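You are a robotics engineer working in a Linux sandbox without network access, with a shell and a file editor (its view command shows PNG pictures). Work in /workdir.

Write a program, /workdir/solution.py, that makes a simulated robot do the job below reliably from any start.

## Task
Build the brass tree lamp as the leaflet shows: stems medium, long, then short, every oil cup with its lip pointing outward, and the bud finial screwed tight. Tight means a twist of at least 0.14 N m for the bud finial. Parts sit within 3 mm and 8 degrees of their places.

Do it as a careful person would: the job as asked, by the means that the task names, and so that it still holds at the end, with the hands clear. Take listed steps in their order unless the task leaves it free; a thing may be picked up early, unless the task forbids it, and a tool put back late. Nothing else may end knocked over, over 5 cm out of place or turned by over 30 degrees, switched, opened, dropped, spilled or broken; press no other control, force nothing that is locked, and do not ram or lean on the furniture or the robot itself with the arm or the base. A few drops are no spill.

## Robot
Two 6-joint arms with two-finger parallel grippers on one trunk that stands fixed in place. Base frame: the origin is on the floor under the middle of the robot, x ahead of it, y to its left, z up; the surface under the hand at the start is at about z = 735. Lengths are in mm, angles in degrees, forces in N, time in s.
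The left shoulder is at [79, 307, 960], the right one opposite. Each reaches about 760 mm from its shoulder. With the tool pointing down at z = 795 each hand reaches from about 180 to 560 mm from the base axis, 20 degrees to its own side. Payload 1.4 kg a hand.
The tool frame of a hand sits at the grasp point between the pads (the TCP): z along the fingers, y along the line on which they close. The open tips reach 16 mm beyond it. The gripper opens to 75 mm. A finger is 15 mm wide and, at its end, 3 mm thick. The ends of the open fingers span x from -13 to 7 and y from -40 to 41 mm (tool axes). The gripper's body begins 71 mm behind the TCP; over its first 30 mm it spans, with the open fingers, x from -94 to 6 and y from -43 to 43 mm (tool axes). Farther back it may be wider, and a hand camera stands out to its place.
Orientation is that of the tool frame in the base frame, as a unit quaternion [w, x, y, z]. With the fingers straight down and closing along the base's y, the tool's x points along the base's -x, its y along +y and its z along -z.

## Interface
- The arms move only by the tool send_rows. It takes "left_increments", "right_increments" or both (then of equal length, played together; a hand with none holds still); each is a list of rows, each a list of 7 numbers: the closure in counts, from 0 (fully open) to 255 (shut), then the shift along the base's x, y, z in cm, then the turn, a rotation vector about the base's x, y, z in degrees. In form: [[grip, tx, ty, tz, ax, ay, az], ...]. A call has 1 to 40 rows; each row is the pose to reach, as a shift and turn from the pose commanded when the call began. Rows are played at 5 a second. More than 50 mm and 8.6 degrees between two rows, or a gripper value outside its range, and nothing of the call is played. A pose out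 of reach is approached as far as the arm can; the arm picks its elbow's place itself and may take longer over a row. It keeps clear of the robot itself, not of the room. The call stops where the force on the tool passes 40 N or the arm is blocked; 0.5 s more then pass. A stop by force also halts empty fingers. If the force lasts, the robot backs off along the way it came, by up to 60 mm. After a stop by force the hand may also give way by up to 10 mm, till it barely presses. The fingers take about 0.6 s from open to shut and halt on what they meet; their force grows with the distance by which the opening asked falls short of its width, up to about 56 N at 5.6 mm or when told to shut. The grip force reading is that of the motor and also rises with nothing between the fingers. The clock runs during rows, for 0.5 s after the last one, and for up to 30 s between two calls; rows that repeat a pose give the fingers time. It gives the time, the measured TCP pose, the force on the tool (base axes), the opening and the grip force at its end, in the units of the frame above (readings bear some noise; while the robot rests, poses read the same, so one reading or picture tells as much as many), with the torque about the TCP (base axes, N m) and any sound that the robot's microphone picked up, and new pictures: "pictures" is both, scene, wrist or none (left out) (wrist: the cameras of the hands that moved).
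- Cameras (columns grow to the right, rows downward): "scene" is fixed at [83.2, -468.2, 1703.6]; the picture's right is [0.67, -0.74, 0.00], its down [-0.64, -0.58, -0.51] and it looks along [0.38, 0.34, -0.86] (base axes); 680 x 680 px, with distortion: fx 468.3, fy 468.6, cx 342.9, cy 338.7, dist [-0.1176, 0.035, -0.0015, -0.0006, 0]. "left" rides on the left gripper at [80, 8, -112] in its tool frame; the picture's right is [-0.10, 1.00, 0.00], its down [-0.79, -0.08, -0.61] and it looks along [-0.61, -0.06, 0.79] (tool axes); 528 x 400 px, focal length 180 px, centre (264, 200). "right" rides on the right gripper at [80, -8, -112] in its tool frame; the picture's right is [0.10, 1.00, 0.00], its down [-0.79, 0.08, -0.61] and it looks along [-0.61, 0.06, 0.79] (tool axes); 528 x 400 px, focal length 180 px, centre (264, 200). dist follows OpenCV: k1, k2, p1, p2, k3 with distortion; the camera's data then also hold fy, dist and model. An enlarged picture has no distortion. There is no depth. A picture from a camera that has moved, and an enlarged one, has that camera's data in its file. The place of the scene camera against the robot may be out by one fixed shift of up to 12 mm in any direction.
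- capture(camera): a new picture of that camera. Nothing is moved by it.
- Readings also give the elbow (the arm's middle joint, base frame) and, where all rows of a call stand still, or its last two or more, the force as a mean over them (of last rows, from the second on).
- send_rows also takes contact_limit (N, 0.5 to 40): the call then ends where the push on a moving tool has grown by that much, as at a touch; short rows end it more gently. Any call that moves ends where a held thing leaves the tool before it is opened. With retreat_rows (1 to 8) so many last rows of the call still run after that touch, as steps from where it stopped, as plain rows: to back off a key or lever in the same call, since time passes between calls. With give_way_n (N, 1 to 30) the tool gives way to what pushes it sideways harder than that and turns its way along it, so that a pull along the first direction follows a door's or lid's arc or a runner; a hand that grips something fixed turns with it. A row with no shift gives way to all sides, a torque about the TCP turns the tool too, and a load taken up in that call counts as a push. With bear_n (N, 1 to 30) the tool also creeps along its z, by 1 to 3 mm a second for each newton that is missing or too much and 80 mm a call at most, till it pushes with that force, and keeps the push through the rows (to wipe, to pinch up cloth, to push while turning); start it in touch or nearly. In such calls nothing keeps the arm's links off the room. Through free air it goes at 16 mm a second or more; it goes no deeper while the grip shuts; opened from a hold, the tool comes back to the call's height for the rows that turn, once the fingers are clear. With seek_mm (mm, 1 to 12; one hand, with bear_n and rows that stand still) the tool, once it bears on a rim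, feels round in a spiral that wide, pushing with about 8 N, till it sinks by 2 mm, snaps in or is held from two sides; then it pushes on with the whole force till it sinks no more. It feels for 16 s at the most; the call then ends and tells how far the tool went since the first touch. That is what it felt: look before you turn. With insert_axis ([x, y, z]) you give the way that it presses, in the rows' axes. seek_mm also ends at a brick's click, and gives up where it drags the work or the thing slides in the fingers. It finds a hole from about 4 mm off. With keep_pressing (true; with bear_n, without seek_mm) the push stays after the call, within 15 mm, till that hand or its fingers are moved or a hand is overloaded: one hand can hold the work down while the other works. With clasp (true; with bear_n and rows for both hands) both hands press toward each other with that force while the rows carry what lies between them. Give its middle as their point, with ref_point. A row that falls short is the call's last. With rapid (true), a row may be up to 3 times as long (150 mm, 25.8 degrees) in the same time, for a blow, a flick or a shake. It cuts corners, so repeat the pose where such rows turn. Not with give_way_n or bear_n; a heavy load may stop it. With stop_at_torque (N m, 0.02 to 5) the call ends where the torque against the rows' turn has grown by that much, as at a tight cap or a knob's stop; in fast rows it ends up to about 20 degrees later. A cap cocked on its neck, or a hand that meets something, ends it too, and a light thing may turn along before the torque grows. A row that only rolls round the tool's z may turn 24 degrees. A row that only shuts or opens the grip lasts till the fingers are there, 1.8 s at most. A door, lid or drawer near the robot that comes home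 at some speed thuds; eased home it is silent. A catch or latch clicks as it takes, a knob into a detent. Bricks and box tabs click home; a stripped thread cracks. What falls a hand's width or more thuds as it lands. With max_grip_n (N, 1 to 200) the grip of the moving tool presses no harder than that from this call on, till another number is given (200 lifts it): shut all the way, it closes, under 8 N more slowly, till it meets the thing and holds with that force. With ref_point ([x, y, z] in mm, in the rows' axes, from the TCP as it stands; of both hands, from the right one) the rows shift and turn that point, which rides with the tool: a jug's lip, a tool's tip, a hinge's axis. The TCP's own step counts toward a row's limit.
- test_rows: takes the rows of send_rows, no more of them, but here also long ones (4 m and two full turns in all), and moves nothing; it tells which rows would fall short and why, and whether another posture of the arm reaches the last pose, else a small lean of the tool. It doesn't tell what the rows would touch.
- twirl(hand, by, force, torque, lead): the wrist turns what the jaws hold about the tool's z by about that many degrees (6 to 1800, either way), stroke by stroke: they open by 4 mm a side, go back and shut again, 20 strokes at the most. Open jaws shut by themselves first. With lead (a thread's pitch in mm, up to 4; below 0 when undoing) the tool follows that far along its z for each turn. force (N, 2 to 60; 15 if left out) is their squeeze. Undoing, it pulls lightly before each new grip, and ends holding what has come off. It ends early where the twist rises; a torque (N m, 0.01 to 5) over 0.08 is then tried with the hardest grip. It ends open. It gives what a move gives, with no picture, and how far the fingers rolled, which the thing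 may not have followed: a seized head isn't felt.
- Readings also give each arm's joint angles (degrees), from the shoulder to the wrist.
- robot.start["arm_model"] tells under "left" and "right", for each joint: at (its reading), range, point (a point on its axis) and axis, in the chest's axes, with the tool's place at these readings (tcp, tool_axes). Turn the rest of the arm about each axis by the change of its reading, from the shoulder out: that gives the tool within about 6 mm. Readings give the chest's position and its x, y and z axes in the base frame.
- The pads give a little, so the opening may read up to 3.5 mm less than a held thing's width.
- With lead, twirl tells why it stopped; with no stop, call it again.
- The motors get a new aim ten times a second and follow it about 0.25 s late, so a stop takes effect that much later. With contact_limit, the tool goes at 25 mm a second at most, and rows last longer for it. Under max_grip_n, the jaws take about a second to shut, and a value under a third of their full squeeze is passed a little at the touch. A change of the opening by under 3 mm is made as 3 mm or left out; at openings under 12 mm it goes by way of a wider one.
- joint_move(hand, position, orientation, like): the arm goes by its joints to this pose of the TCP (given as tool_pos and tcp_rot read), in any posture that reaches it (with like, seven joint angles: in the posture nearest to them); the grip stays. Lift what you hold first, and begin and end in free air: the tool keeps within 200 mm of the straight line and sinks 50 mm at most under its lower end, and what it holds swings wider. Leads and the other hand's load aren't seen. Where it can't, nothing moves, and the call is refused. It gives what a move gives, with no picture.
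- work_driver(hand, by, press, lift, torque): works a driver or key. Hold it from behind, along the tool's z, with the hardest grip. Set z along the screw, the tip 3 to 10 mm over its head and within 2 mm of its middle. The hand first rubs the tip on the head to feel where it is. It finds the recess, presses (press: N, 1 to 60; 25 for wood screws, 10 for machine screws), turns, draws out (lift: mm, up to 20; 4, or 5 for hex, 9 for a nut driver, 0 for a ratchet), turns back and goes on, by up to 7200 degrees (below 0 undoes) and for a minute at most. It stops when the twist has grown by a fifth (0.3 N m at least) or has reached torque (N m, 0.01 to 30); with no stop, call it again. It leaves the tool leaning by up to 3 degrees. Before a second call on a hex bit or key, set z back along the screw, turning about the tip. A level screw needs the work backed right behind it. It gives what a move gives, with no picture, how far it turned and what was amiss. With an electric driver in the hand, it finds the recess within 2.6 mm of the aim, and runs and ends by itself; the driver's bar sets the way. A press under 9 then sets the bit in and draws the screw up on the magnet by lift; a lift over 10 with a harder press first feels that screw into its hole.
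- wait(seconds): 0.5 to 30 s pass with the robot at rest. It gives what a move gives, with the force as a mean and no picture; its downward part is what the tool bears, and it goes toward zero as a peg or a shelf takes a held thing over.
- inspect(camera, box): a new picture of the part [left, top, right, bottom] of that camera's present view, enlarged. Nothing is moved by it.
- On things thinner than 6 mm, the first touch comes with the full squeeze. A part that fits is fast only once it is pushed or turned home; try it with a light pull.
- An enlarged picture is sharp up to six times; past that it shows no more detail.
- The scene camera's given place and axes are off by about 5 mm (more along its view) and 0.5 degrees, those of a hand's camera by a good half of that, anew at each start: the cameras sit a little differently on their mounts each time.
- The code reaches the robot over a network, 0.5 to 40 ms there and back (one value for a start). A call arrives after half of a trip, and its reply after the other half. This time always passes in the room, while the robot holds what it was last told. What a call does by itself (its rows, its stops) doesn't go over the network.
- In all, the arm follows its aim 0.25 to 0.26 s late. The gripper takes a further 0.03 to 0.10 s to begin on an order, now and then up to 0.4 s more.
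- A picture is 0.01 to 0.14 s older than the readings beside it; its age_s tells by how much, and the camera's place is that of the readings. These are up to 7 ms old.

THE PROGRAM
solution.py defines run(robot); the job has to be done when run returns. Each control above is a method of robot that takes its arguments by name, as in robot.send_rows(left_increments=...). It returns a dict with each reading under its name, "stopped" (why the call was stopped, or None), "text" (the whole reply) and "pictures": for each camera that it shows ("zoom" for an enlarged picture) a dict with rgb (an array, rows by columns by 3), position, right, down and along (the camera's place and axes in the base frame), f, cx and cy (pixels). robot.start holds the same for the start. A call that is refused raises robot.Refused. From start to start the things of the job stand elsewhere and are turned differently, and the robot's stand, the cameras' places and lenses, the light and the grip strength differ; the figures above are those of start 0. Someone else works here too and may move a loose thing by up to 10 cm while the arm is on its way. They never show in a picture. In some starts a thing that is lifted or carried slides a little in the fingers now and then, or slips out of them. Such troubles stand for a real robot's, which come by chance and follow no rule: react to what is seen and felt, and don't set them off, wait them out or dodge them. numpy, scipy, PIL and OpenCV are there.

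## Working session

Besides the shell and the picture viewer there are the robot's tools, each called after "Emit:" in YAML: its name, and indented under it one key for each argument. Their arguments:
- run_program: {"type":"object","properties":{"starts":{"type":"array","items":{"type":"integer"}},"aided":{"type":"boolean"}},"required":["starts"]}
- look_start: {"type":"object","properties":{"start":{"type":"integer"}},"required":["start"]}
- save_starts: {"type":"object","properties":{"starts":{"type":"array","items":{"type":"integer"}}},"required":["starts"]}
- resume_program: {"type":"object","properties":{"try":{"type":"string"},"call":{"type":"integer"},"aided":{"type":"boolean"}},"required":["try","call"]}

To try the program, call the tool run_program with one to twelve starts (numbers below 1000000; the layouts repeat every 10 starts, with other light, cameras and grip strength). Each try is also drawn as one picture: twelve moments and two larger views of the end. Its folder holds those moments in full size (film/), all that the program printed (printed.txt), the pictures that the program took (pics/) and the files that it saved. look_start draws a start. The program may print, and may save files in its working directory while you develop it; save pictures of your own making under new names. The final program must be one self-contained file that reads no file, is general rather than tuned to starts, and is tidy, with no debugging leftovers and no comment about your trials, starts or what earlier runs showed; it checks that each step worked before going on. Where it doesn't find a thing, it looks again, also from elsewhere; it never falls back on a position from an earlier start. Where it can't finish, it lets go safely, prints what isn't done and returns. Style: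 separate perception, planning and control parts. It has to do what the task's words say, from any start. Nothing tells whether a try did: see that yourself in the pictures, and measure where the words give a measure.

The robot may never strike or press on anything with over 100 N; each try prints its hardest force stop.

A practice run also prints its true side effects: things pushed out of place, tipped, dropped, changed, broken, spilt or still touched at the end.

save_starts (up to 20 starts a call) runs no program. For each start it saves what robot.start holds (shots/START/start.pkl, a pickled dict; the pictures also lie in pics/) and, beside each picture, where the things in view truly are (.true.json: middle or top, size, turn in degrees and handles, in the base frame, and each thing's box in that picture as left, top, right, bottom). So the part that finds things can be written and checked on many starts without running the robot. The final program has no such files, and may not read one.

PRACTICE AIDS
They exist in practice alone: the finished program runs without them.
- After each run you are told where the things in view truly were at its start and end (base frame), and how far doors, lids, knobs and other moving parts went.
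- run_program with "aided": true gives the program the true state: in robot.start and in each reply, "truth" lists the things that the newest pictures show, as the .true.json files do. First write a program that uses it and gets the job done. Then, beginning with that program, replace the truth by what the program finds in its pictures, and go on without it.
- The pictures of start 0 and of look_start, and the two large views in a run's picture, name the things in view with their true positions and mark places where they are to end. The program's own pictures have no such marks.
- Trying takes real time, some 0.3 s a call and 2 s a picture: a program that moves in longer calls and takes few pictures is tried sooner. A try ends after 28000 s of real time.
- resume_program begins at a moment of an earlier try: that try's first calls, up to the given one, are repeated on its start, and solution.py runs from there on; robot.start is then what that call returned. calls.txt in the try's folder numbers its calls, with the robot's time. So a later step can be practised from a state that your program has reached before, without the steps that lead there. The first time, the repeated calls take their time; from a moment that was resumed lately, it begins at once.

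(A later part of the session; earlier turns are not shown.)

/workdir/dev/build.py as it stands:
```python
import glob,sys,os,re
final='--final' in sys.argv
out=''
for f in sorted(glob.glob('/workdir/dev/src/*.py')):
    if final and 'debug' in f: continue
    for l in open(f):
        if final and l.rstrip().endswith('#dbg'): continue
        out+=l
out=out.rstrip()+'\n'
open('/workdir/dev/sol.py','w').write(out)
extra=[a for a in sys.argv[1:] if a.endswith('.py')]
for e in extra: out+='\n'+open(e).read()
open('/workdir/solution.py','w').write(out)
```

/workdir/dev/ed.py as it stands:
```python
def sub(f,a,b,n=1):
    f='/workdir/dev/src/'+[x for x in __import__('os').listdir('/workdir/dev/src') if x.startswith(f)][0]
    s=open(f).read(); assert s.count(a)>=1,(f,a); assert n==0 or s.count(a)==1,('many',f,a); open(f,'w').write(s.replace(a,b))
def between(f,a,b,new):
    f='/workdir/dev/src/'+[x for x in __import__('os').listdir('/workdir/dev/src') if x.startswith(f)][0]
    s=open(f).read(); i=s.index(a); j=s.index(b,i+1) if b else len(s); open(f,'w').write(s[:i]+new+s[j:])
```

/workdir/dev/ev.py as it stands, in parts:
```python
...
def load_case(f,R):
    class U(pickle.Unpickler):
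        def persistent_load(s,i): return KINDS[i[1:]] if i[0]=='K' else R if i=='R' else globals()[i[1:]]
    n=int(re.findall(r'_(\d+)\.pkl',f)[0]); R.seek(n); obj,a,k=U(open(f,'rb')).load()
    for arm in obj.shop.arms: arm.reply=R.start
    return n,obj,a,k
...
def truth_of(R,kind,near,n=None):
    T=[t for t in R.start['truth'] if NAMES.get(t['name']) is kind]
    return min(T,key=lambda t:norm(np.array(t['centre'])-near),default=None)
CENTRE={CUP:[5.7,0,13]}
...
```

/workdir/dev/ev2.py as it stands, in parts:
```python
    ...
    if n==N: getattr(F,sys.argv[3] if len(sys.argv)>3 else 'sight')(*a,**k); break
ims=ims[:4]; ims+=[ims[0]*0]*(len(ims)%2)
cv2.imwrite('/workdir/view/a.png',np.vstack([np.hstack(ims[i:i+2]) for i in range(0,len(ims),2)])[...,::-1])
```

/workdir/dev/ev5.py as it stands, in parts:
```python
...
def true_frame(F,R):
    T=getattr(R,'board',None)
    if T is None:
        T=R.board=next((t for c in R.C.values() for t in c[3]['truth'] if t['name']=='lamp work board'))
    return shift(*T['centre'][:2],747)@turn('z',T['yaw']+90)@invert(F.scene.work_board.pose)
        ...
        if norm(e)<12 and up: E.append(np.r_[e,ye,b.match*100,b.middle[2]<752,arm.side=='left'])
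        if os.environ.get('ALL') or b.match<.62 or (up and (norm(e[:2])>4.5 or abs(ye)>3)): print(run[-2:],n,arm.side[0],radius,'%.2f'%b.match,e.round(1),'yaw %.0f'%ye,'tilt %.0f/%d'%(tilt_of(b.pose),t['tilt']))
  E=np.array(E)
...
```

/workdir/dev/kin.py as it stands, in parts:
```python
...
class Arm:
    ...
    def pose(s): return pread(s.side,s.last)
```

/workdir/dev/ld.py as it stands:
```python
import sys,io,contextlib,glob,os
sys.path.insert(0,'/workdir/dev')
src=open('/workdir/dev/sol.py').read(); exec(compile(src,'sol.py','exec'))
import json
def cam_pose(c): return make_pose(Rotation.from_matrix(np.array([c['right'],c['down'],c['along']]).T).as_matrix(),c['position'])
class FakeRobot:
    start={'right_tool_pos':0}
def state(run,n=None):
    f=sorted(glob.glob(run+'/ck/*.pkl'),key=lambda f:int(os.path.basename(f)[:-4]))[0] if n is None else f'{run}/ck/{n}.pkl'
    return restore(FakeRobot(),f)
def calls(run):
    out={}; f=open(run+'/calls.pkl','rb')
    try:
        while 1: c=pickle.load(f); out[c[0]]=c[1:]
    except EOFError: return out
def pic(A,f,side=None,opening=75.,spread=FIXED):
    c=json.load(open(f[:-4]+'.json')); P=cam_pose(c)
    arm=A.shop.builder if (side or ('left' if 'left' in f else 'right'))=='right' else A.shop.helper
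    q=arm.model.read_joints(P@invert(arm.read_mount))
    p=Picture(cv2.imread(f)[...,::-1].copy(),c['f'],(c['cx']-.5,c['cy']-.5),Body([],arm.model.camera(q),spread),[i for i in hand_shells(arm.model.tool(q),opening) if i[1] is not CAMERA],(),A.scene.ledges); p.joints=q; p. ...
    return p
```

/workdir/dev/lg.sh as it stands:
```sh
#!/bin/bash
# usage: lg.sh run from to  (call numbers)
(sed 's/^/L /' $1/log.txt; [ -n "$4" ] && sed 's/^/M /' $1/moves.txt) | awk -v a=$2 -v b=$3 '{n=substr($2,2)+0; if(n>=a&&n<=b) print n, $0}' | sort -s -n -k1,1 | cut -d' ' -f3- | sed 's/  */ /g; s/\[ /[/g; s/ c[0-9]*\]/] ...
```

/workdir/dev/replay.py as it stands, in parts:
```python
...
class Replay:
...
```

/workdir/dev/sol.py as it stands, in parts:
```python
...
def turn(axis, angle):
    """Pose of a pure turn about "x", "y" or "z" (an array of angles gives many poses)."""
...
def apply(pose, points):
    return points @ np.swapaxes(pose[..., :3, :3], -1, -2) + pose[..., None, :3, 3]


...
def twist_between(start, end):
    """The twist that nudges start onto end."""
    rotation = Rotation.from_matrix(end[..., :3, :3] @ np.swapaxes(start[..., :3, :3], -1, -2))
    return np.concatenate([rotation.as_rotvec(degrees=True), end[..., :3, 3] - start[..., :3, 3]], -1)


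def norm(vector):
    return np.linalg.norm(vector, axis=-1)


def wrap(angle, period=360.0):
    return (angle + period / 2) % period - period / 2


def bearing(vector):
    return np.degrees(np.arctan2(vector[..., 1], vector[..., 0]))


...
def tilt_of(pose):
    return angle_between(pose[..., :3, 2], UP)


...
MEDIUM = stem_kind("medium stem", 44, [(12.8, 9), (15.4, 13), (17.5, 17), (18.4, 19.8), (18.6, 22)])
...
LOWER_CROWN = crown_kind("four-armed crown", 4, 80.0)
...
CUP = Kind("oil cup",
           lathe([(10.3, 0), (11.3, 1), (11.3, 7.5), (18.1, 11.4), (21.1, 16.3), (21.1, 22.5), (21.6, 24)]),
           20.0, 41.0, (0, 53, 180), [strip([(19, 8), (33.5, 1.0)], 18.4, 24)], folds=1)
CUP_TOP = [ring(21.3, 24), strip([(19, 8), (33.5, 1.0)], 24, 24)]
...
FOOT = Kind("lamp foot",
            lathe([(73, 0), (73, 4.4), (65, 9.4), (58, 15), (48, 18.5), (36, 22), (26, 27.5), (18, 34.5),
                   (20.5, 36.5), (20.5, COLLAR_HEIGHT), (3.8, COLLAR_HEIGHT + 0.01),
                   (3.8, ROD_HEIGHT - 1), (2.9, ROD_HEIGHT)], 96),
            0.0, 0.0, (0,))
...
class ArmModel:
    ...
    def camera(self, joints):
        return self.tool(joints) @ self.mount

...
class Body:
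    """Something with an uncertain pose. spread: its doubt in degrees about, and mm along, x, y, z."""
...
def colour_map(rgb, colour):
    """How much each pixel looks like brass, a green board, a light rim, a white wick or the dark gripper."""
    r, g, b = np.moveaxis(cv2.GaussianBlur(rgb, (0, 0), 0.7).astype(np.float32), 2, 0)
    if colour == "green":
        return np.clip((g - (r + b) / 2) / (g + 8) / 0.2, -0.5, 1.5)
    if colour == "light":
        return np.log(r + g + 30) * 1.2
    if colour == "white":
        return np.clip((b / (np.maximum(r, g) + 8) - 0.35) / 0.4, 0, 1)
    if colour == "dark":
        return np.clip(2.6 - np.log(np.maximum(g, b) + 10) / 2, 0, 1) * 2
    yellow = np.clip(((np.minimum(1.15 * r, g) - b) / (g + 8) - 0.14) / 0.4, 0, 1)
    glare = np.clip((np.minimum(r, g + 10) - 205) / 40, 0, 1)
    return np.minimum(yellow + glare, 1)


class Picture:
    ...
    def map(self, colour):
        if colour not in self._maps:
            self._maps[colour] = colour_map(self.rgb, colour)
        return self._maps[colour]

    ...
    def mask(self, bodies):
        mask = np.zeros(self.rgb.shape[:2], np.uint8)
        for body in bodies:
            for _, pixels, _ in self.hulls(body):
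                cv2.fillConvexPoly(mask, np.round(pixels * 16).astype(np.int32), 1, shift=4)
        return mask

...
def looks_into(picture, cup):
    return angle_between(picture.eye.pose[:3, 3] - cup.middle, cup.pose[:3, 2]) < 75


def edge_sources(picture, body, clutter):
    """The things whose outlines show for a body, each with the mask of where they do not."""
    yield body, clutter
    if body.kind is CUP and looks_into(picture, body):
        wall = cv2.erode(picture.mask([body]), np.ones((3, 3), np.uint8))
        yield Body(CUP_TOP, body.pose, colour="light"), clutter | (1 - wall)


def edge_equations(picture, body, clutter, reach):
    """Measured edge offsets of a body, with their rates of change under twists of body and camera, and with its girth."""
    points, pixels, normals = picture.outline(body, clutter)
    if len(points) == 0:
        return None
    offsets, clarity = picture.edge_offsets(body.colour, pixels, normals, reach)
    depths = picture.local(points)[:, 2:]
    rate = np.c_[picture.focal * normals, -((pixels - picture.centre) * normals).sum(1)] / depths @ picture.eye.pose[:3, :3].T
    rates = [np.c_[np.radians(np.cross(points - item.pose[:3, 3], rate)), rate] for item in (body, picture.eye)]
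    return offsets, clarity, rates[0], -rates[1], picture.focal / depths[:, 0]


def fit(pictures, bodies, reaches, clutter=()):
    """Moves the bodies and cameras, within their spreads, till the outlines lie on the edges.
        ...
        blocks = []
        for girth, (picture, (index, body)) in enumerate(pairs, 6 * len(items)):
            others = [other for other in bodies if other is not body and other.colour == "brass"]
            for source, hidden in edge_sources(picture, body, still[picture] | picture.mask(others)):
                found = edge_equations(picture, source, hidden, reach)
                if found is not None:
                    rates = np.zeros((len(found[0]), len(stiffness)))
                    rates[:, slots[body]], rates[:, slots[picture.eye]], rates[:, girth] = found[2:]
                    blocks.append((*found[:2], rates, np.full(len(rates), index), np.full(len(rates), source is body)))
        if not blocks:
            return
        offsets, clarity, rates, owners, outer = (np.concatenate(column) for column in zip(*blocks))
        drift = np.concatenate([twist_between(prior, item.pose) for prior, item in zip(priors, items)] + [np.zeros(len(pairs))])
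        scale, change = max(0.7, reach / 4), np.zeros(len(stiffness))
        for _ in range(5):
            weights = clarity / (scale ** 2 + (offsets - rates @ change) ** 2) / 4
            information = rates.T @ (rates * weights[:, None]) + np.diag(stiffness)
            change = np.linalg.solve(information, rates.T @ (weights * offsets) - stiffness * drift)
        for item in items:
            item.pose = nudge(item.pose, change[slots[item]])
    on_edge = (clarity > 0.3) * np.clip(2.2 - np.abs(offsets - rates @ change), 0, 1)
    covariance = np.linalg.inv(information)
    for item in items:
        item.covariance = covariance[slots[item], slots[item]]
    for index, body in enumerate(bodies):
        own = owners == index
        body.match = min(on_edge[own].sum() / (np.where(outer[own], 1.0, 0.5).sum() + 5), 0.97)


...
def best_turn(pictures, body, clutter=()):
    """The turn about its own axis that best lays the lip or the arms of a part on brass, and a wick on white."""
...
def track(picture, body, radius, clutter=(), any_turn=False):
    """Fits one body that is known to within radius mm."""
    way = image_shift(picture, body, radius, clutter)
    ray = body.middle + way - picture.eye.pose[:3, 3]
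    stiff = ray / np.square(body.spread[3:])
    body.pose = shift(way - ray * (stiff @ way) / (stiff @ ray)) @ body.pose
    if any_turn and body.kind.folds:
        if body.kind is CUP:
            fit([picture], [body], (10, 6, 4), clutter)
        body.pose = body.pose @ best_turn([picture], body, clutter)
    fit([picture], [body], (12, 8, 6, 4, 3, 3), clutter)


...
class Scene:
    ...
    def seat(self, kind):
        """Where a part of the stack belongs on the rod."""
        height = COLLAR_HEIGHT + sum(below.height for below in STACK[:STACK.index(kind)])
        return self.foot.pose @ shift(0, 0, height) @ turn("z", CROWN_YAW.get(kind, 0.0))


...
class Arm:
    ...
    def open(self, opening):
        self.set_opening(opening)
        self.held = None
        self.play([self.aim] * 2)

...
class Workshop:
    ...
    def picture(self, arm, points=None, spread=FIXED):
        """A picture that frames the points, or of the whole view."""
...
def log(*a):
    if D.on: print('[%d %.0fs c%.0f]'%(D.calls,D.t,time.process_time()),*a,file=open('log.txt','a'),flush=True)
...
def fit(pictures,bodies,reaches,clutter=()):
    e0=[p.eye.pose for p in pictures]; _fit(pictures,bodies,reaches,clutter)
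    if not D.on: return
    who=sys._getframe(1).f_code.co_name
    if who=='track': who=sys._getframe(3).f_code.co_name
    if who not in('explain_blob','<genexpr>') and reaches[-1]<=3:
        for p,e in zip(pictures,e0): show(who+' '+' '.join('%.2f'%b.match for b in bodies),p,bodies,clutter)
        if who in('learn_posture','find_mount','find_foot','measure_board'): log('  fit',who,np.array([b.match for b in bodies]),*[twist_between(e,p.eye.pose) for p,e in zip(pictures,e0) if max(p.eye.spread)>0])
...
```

```bash
cd /workdir/dev; cat > e1.py <<'EOF'
from ed import *
between('c_','def edge_sources(','def edge_equations(','''def edge_sources(picture, body, clutter):
    """The things whose outlines show for a body, each with the mask of where they do not.

    A cup shows its rim as well, but not its wall where that mirrors the table.
    """
    if body.kind is not CUP or not looks_into(picture, body):
        return [(body, clutter)]
    rim = Body(CUP_TOP, body.pose, colour="rim")
    inside = cv2.erode(picture.mask([body]), np.ones((3, 3), np.uint8))
    mirroring = inside & (1 - picture.mask([rim])) & (picture.map("brass") < 0.4)
    return [(body, clutter | cv2.dilate(mirroring, np.ones((9, 9), np.uint8))), (rim, clutter | (1 - inside))]


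''')
sub('c_','''    if colour == "light":
        return np.log(r + g + 30) * 1.2
''','')
sub('c_','''    return np.minimum(yellow + glare, 1)
''','''    brass = np.minimum(yellow + glare, 1)
    return brass / 2 + np.log(r + g + 30) * 1.2 if colour == "rim" else brass
''')
sub('c_','a green board, a light rim, a white','a green board, a cup\'s light rim, a white')
EOF
python3 e1.py; python3 build.py; cat ed.py; sed -i 's/or (up and (norm(e\[:2\])>4.5 or abs(ye)>3))/or (up and abs(ye)>3)/' ev5.py;  python3 ev5.py cup 30 31 33 34 36 38
```

```text
def sub(f,a,b,n=1):
    f='/workdir/dev/src/'+[x for x in __import__('os').listdir('/workdir/dev/src') if x.startswith(f)][0]
    s=open(f).read(); assert s.count(a)>=1,(f,a); assert n==0 or s.count(a)==1,('many',f,a); open(f,'w').write(s.replace(a,b))
def between(f,a,b,new):
    f='/workdir/dev/src/'+[x for x in __import__('os').listdir('/workdir/dev/src') if x.startswith(f)][0]
    s=open(f).read(); i=s.index(a); j=s.index(b,i+1) if b else len(s); open(f,'w').write(s[:i]+new+s[j:])
30 264 l 5 0.00 [59.7 37.6 -0.2] yaw 79 tilt 0/0
30 991 r 15 0.00 [ 25.7  65.2 -87.6] yaw -25 tilt 0/0
30 1376 r 15 0.10 [120.6 -15.6 -99.2] yaw 168 tilt 0/0
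30 1416 r 15 0.25 [ 23.3  -8.6 -87.6] yaw 38 tilt 49/0
33 208 l 12 0.89 [ 9.5 -0.9  2.8] yaw 174 tilt 0/0
33 214 r 5 0.00 [-25.4  74.2   0.2] yaw 1 tilt 0/0
33 956 r 15 0.57 [-6.7 -0.9  2.6] yaw 0 tilt 0/42
33 958 r 5 0.42 [-10.9  -1.2   0.8] yaw 0 tilt 0/42
33 1010 r 15 0.00 [2.3 1.9 0. ] yaw -2 tilt 0/0
36 378 l 12 0.97 [2.5 0.7 2.2] yaw -3 tilt 0/0
38 379 l 5 0.00 [ 3.  58.2 -0.1] yaw -4 tilt 0/0
38 1009 r 15 0.00 [ 91.  -78.2 -80.6] yaw -97 tilt 52/0
38 1261 r 15 0.36 [ 53.   -2.5 -84.4] yaw 18 tilt 45/0
table r 85 mean [ 1.31  0.26  2.32 -0.04 95.15] sd [ 2.48  1.74  0.8   0.81 10.94]
board r 47 mean [ 1.4   0.    2.63  0.19 96.91] sd [2.05 1.6  0.74 0.94 0.59]
table l 21 mean [ 0.41  0.63  3.27  7.83 95.68] sd [ 2.78  3.37  0.59 37.07  2.55]
board l 89 mean [-0.12  0.77  2.21 -0.38 95.81] sd [3.13 3.74 0.89 0.83 2.28]
```

```bash
cd /workdir/dev; cat > e1.py <<'EOF'
from ed import *
sub('c_','''blocks.append((*found[:2], rates, np.full(len(rates), index), np.full(len(rates), source is body)))''','''blocks.append((*found[:2], rates, np.full(len(rates), index)))''')
sub('c_','rates, owners, outer = (','rates, owners = (')
sub('c_','''        own = owners == index
        body.match = min(on_edge[own].sum() / (np.where(outer[own], 1.0, 0.5).sum() + 5), 0.97)
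''','''        body.match = on_edge[owners == index].sum() / (np.count_nonzero(owners == index) + 5)
''')
EOF
python3 e1.py; python3 build.py;  python3 ev5.py cup 30 31 33 34 36 38; sed -i 's/^ims=ims\[:4\]; ims+=\[ims\[0\]\*0\]\*(len(ims)%2)/ims=ims[-int(os.environ.get("N",4)):] if os.environ.get("N") else ims[:4]; ims+=[ims[0]*0]*(len(ims)%2)/' ev2.py; python3 ev2.py 018_start33 208 sees | tail -3; ./lg.sh ../runs/018_start33 186 215
```

```text
30 264 l 5 0.00 [59.7 37.6 -0.2] yaw 79 tilt 0/0
30 650 l 5 0.60 [-4.9  2.9  5. ] yaw 0 tilt 57/55
30 991 r 15 0.00 [ 25.7  65.2 -87.6] yaw -25 tilt 0/0
30 1376 r 15 0.08 [120.6 -15.6 -99.2] yaw 168 tilt 0/0
30 1416 r 15 0.16 [ 20.4  -9.7 -82.9] yaw 26 tilt 22/0
33 208 l 12 0.74 [ 9.5 -0.9  2.8] yaw 174 tilt 0/0
33 214 r 5 0.00 [-25.4  74.2   0.2] yaw 1 tilt 0/0
33 931 r 12 0.52 [-4.7 -1.6  3.8] yaw 0 tilt 0/42
33 956 r 15 0.45 [-6.5 -0.9  2.9] yaw 0 tilt 0/42
33 958 r 5 0.35 [-6.2 -1.7  2.3] yaw 0 tilt 0/42
33 1010 r 15 0.00 [2.3 1.9 0. ] yaw -2 tilt 0/0
36 378 l 12 0.91 [2.5 0.7 2.2] yaw -3 tilt 0/0
38 379 l 5 0.00 [ 3.  58.2 -0.1] yaw -4 tilt 0/0
38 1009 r 15 0.00 [ 91.  -78.2 -80.6] yaw -97 tilt 52/0
38 1261 r 15 0.30 [ 53.   -2.5 -84.4] yaw 18 tilt 45/0
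table r 85 mean [ 1.29  0.26  2.33 -0.02 90.64] sd [ 2.43  1.74  0.79  0.77 10.61]
board r 47 mean [ 1.4   0.    2.63  0.19 90.79] sd [2.05 1.6  0.74 0.94 2.26]
table l 21 mean [ 0.41  0.63  3.27  7.83 90.81] sd [ 2.78  3.37  0.59 37.07  4.47]
board l 89 mean [-0.12  0.77  2.21 -0.38 91.08] sd [3.13 3.74 0.89 0.83 2.78]
(12, 8, 6, 4, 3, 3) [array([267.4 , -73.81, 735.06])] [np.float64(0.15)]
(10, 6, 4) [array([286.14, -80.28, 735.4 ])] [np.float64(0.12)]
(12, 8, 6, 4, 3, 3) [array([284.4 , -86.38, 737.82])] [np.float64(0.74)]
[186 245s] CHECK oil cup 0.90 0.93 [-0.59 0.54 -3.45 0.19 0.97 0.92] base [-0.03 -0.11 0.46 -1.75 3.73 -1.31]
[186 245s] ==== CKPT setting a cup on the four-armed crown
[186 245s] MOVE oil cup(456,213 t0) l c14 a=32 wp=32 az=-31 -> (280,-67 t0)
[189 250s] look oil cup 0.94 [-0.57 -0.12 -0.5 -1.71 1.12 2.63]
[191 252s] look oil cup 0.92 [-0.17 0.15 -0.23 0.5 -0.32 -2.52]
[194 257s] gripped oil cup width 40.5 of 41.0 [-0.07 0.08 0.28 0.18 -1.44 -0.23]
[196 259s] in hand oil cup 0.86 [-1.35 1.03 -0.57 1.54 0.89 -0.88] width 40.5
[201 264s] in hand oil cup 0.72 [1.94 -4.95 1.27 4.23 -0.26 -2.05] width 40.5
[205 269s] down F [-0.5 2.1 0.7] M [-0.01 0. -0.04] lag [0.14 0.17 -0.04 -0.5 -1.2 0.7]
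[209 272s] look oil cup 0.11 [-0.04 0.04 -130.9 0.37 -18.21 0.36]
[209 272s] MOVE oil cup(280,-67 t0) r c5 a=16 wp=16 az=80 -> goal
[213 284s] look oil cup 0.59 [-0.19 -0. 2.19 4.09 -15.84 1.14]
[215 286s] look oil cup 0.00 [0. 0. 0. -1.02 5.83 -0.94]
[215 286s] SETBACK the oil cup is not under the hand 
[215 286s] ==== CKPT setting a cup on the four-armed crown
```

View /workdir/view/a.png

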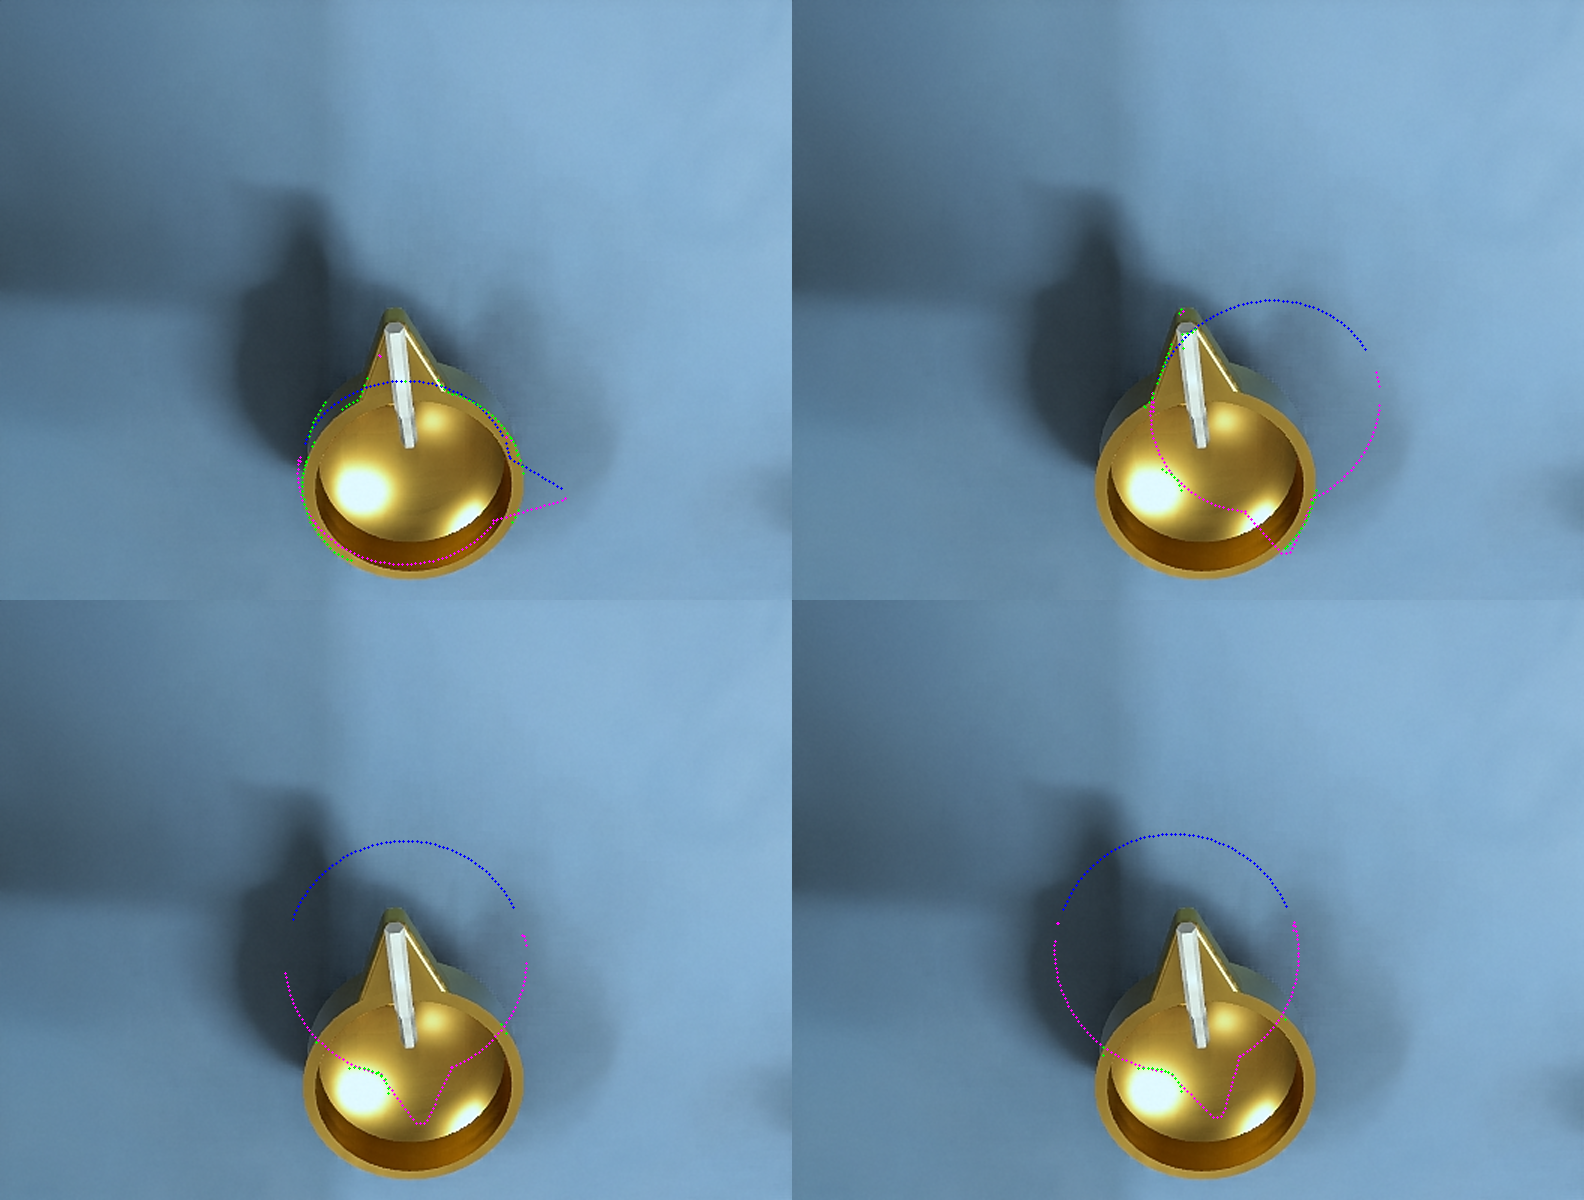

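```bash
cd /workdir/dev; cat > e1.py <<'EOF'
from ed import *
sub('c_','''    if any_turn and body.kind.folds:
        if body.kind is CUP:
            fit([picture], [body], (10, 6, 4), clutter)
        body.pose = body.pose @ best_turn([picture], body, clutter)
''','''    if any_turn and body.kind.reach:
        body.pose = body.pose @ best_turn([picture], body, clutter)
    for _ in range(2 * (any_turn and body.kind is CUP)):
        fit([picture], [body], (12, 8, 4), clutter)
        body.pose = body.pose @ best_turn([picture], body, clutter)
''')
EOF
python3 e1.py; python3 build.py; cat > ev6.py <<'EOF'
"""ev6.py kind runs: chained in-hand errors (look_in_hand, sight) against truth"""
from ev5 import *
flt=sys.argv[1]; exec(os.environ.get('X',''),sys.modules['ld'].__dict__); E=[]; Y=[]
for run in sys.argv[2:]:
    run='018_start'+run if len(run)<4 else run; R=Replay('/workdir/runs/'+run); prev=None; line=''
    end=min([int(l[1:].split()[0]) for l in open(f'/workdir/runs/{run}/log.txt') if 'CKPT checking' in l]+[9999])
    Fs=sorted(glob.glob(f'/workdir/cases/{run}/*_*.pkl'),key=lambda f:int(re.findall(r'_(\d+)\.pkl',f)[0])); last=None
    def flush():
        global line,last
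        if last is not None:
            E.append(last)
            if os.environ.get('ALL') or abs(last[3])>2.5 or norm(last[:2])>2 or last[4]<55: print(run[-2:],line,'|',last.round(1))
        line=''; last=None
    for f in Fs:
        name=os.path.basename(f).rsplit('_',1)[0]
        if name=='sees': flush(); prev=None; continue
        n,F,a,k=load_case(f,R)
        if n>end: break
        arm=a[0] if name=='look_in_hand' else F.builder
        if name=='sight' and len(a)>2 or arm.held is None or flt not in arm.held.name: continue
        W=true_frame(F,R)
        def err(P):
            P=W@P; t=truth_of(R,arm.held,P[:3,3]); return wrap(bearing(P[:3,0])-t['yaw']),t
        if prev is not None: arm.in_hand=prev if norm(twist_between(prev,arm.in_hand)[:3])<90 else prev@arm.held.flip
        else: line='%d pick %+.0f'%(n,err(arm.load.pose)[0])
        out=getattr(F,name)(*a,**k); prev=arm.in_hand
        line+=' %s %+.0f'%(name[0],err(arm.load.pose)[0])
        if name=='sight':
            load,seen=out; ye,t=err(load.pose); S=turn('z',-bearing(W[:3,:3]@(load.middle-arm.model.camera(arm.joints)[:3,3])))[:3,:3]
            foot=truth_of(R,FOOT,0) or truth_of(R,MEDIUM,0); z0=747 if a[0].kind is FOOT else F.scene.seat(a[0].kind)[2,3]
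            mine=W[:3,:3]@(apply(load.pose,np.array([CENTRE.get(arm.held,arm.held.middle)]))[0]-seen.pose[:3,3])
            cr=truth_of(R,a[0].kind,0); be=wrap(bearing((W@seen.pose)[:3,0])-cr['yaw']-(45 if a[0].kind is LOWER_CROWN else 90),360/a[0].kind.folds) if a[0].kind.reach and cr else 0
            last=np.r_[S@(mine-np.array(t['centre'])+np.r_[foot['centre'][:2],z0]),(ye-be)*(arm.held is CUP),load.match*100,tilt_of(load.pose)-t['tilt'],be]
    flush()
E=np.array(E); print(len(E),'depth across z yaw match tilt baseyaw\nmean',E.mean(0),'\nsd',E.std(0),'\nmax',np.abs(E).max(0))
EOF
time python3 ev6.py cup 30 31 33 34 36 38
```

```text
30 234 pick +1 l +0 l +0 s +2 s +2 s +2 s +3 | [ 0.7 -0.4  1.4  3.8 64.3 -2.3 -0.4]
30 311 pick +4 l +1 l +2 s +2 s +2 s +1 s +2 | [-0.3  1.   2.1  2.8 63.3 -2.3 -0.6]
30 368 pick +0 l -1 l +1 s +1 s +2 | [-6.   0.9  5.3  2.1 65.  -0.2 -0.3]
30 624 pick +1 l +1 l +1 s +2 s +3 s +2 | [-6.8  0.8  5.3  2.6 55.5  0.4 -0.2]
31 314 pick +0 l +1 l -0 s -0 s -0 s +1 | [-5.   0.1  4.5  1.4 64.1  0.2 -0.7]
31 369 pick +0 l +1 l +0 s -2 s -5 | [ 1.5 -1.2  2.3 -5.3 75.  -1.3 -0.4]
33 164 pick -1 l +1 l +1 s +1 s +3 s +2 | [ 2.   0.1  0.6  2.7 68.7  2.4 -0.4]
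33 375 pick +1 l +0 l +2 s -0 s +2 s +1 s +0 | [-5.3 -0.1  5.   0.2 59.3 -0.3 -0. ]
33 540 pick -0 l +1 l +1 s -0 s +0 | [ 2.1 -0.1  1.3  0.  85.9 -0.8  0.2]
33 592 pick +0 l -0 l -0 s +4 s +5 s +4 s +6 s +5 s +6 | [ 1.8 -2.5  1.   5.5 48.8  0.9  0.3]
33 750 pick +2 l +0 l +0 s +15 s +12 l +1 | [ 0.  -2.4 15.9 11.3 58.6 -0.9  0.6]
33 879 pick +1 l +1 l +0 s +12 s +10 s +7 s +7 s +8 s +7 s +6 s +9 s +7 l +2 | [-4.6 -2.7 14.4  6.3 50.   7.6  0.9]
34 392 pick -1 l +1 l -0 s -2 s -2 s -2 | [ 2.4 -0.8  2.5 -1.5 73.1 -1.6 -0.6]
34 519 pick -0 l -0 l -1 s +1 s +2 s +0 | [ 2.9  0.   2.6  0.6 66.  -0.4 -0. ]
34 578 pick -0 l -1 l -1 s -0 s -0 s +2 | [-3.6  0.7  3.3  1.8 54.5  0.1  0.4]
36 338 pick -1 l +1 l +1 s +0 s +0 | [-6.5  1.2  5.5  0.6 56.9  0.1 -0.2]
36 389 pick -0 l +1 l -0 s -1 s -2 s -2 | [ 2.5 -0.2  1.5 -1.4 73.5 -1.4 -0.2]
36 563 pick +1 l +1 l +1 s +2 s +2 s +2 | [-6.6  1.2  5.4  2.3 49.  -0.1 -0.3]
38 241 pick -1 l -1 l -0 s +1 s -0 s +0 | [-1.5 -1.5  2.8  1.3 57.5 -1.3 -1.1]
38 347 pick -1 l +0 l +1 s +1 s +0 s +2 s +2 s +2 | [-13.8   1.4  11.1   1.7  31.7   1.4   0.1]
38 425 pick -0 l -1 l -1 s +1 s -3 s -1 | [ 4.7 -2.5  0.2 -0.9 46.7  0.4  0. ]
38 611 pick -1 l +0 l -0 s -0 s -0 s -0 | [-8.8 -0.7  4.6  0.2 54.2 -1.2 -0.6]
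45 depth across z yaw match tilt baseyaw
mean [-0.83 -0.18  2.99  1.01 67.24 -0.2  -0.04] 
sd [ 3.56  1.04  3.27  2.51 11.49  1.72  0.44] 
max [13.79  2.66 15.91 11.3  85.88  7.57  1.07]
real	0m50.492s
user	0m48.840s
sys	0m0.620s
```

```bash
cd /workdir; wc -l dev/src/*; ls runs | tail -20
```

```text
   190 dev/src/a_geometry.py
   204 dev/src/b_models.py
   519 dev/src/c_vision.py
   508 dev/src/d_planning.py
   161 dev/src/e_control.py
   286 dev/src/f_job.py
   550 dev/src/g_build.py
    86 dev/src/y_debug.py
  2504 total
010_start7
011_start0
011_start7
012_start0
012_start1
012_start3
013_start1
014_start1
015_start1
016_start1
017_start21
017_start22
017_start25
017_start29
018_start30
018_start31
018_start33
018_start34
018_start36
018_start38
```

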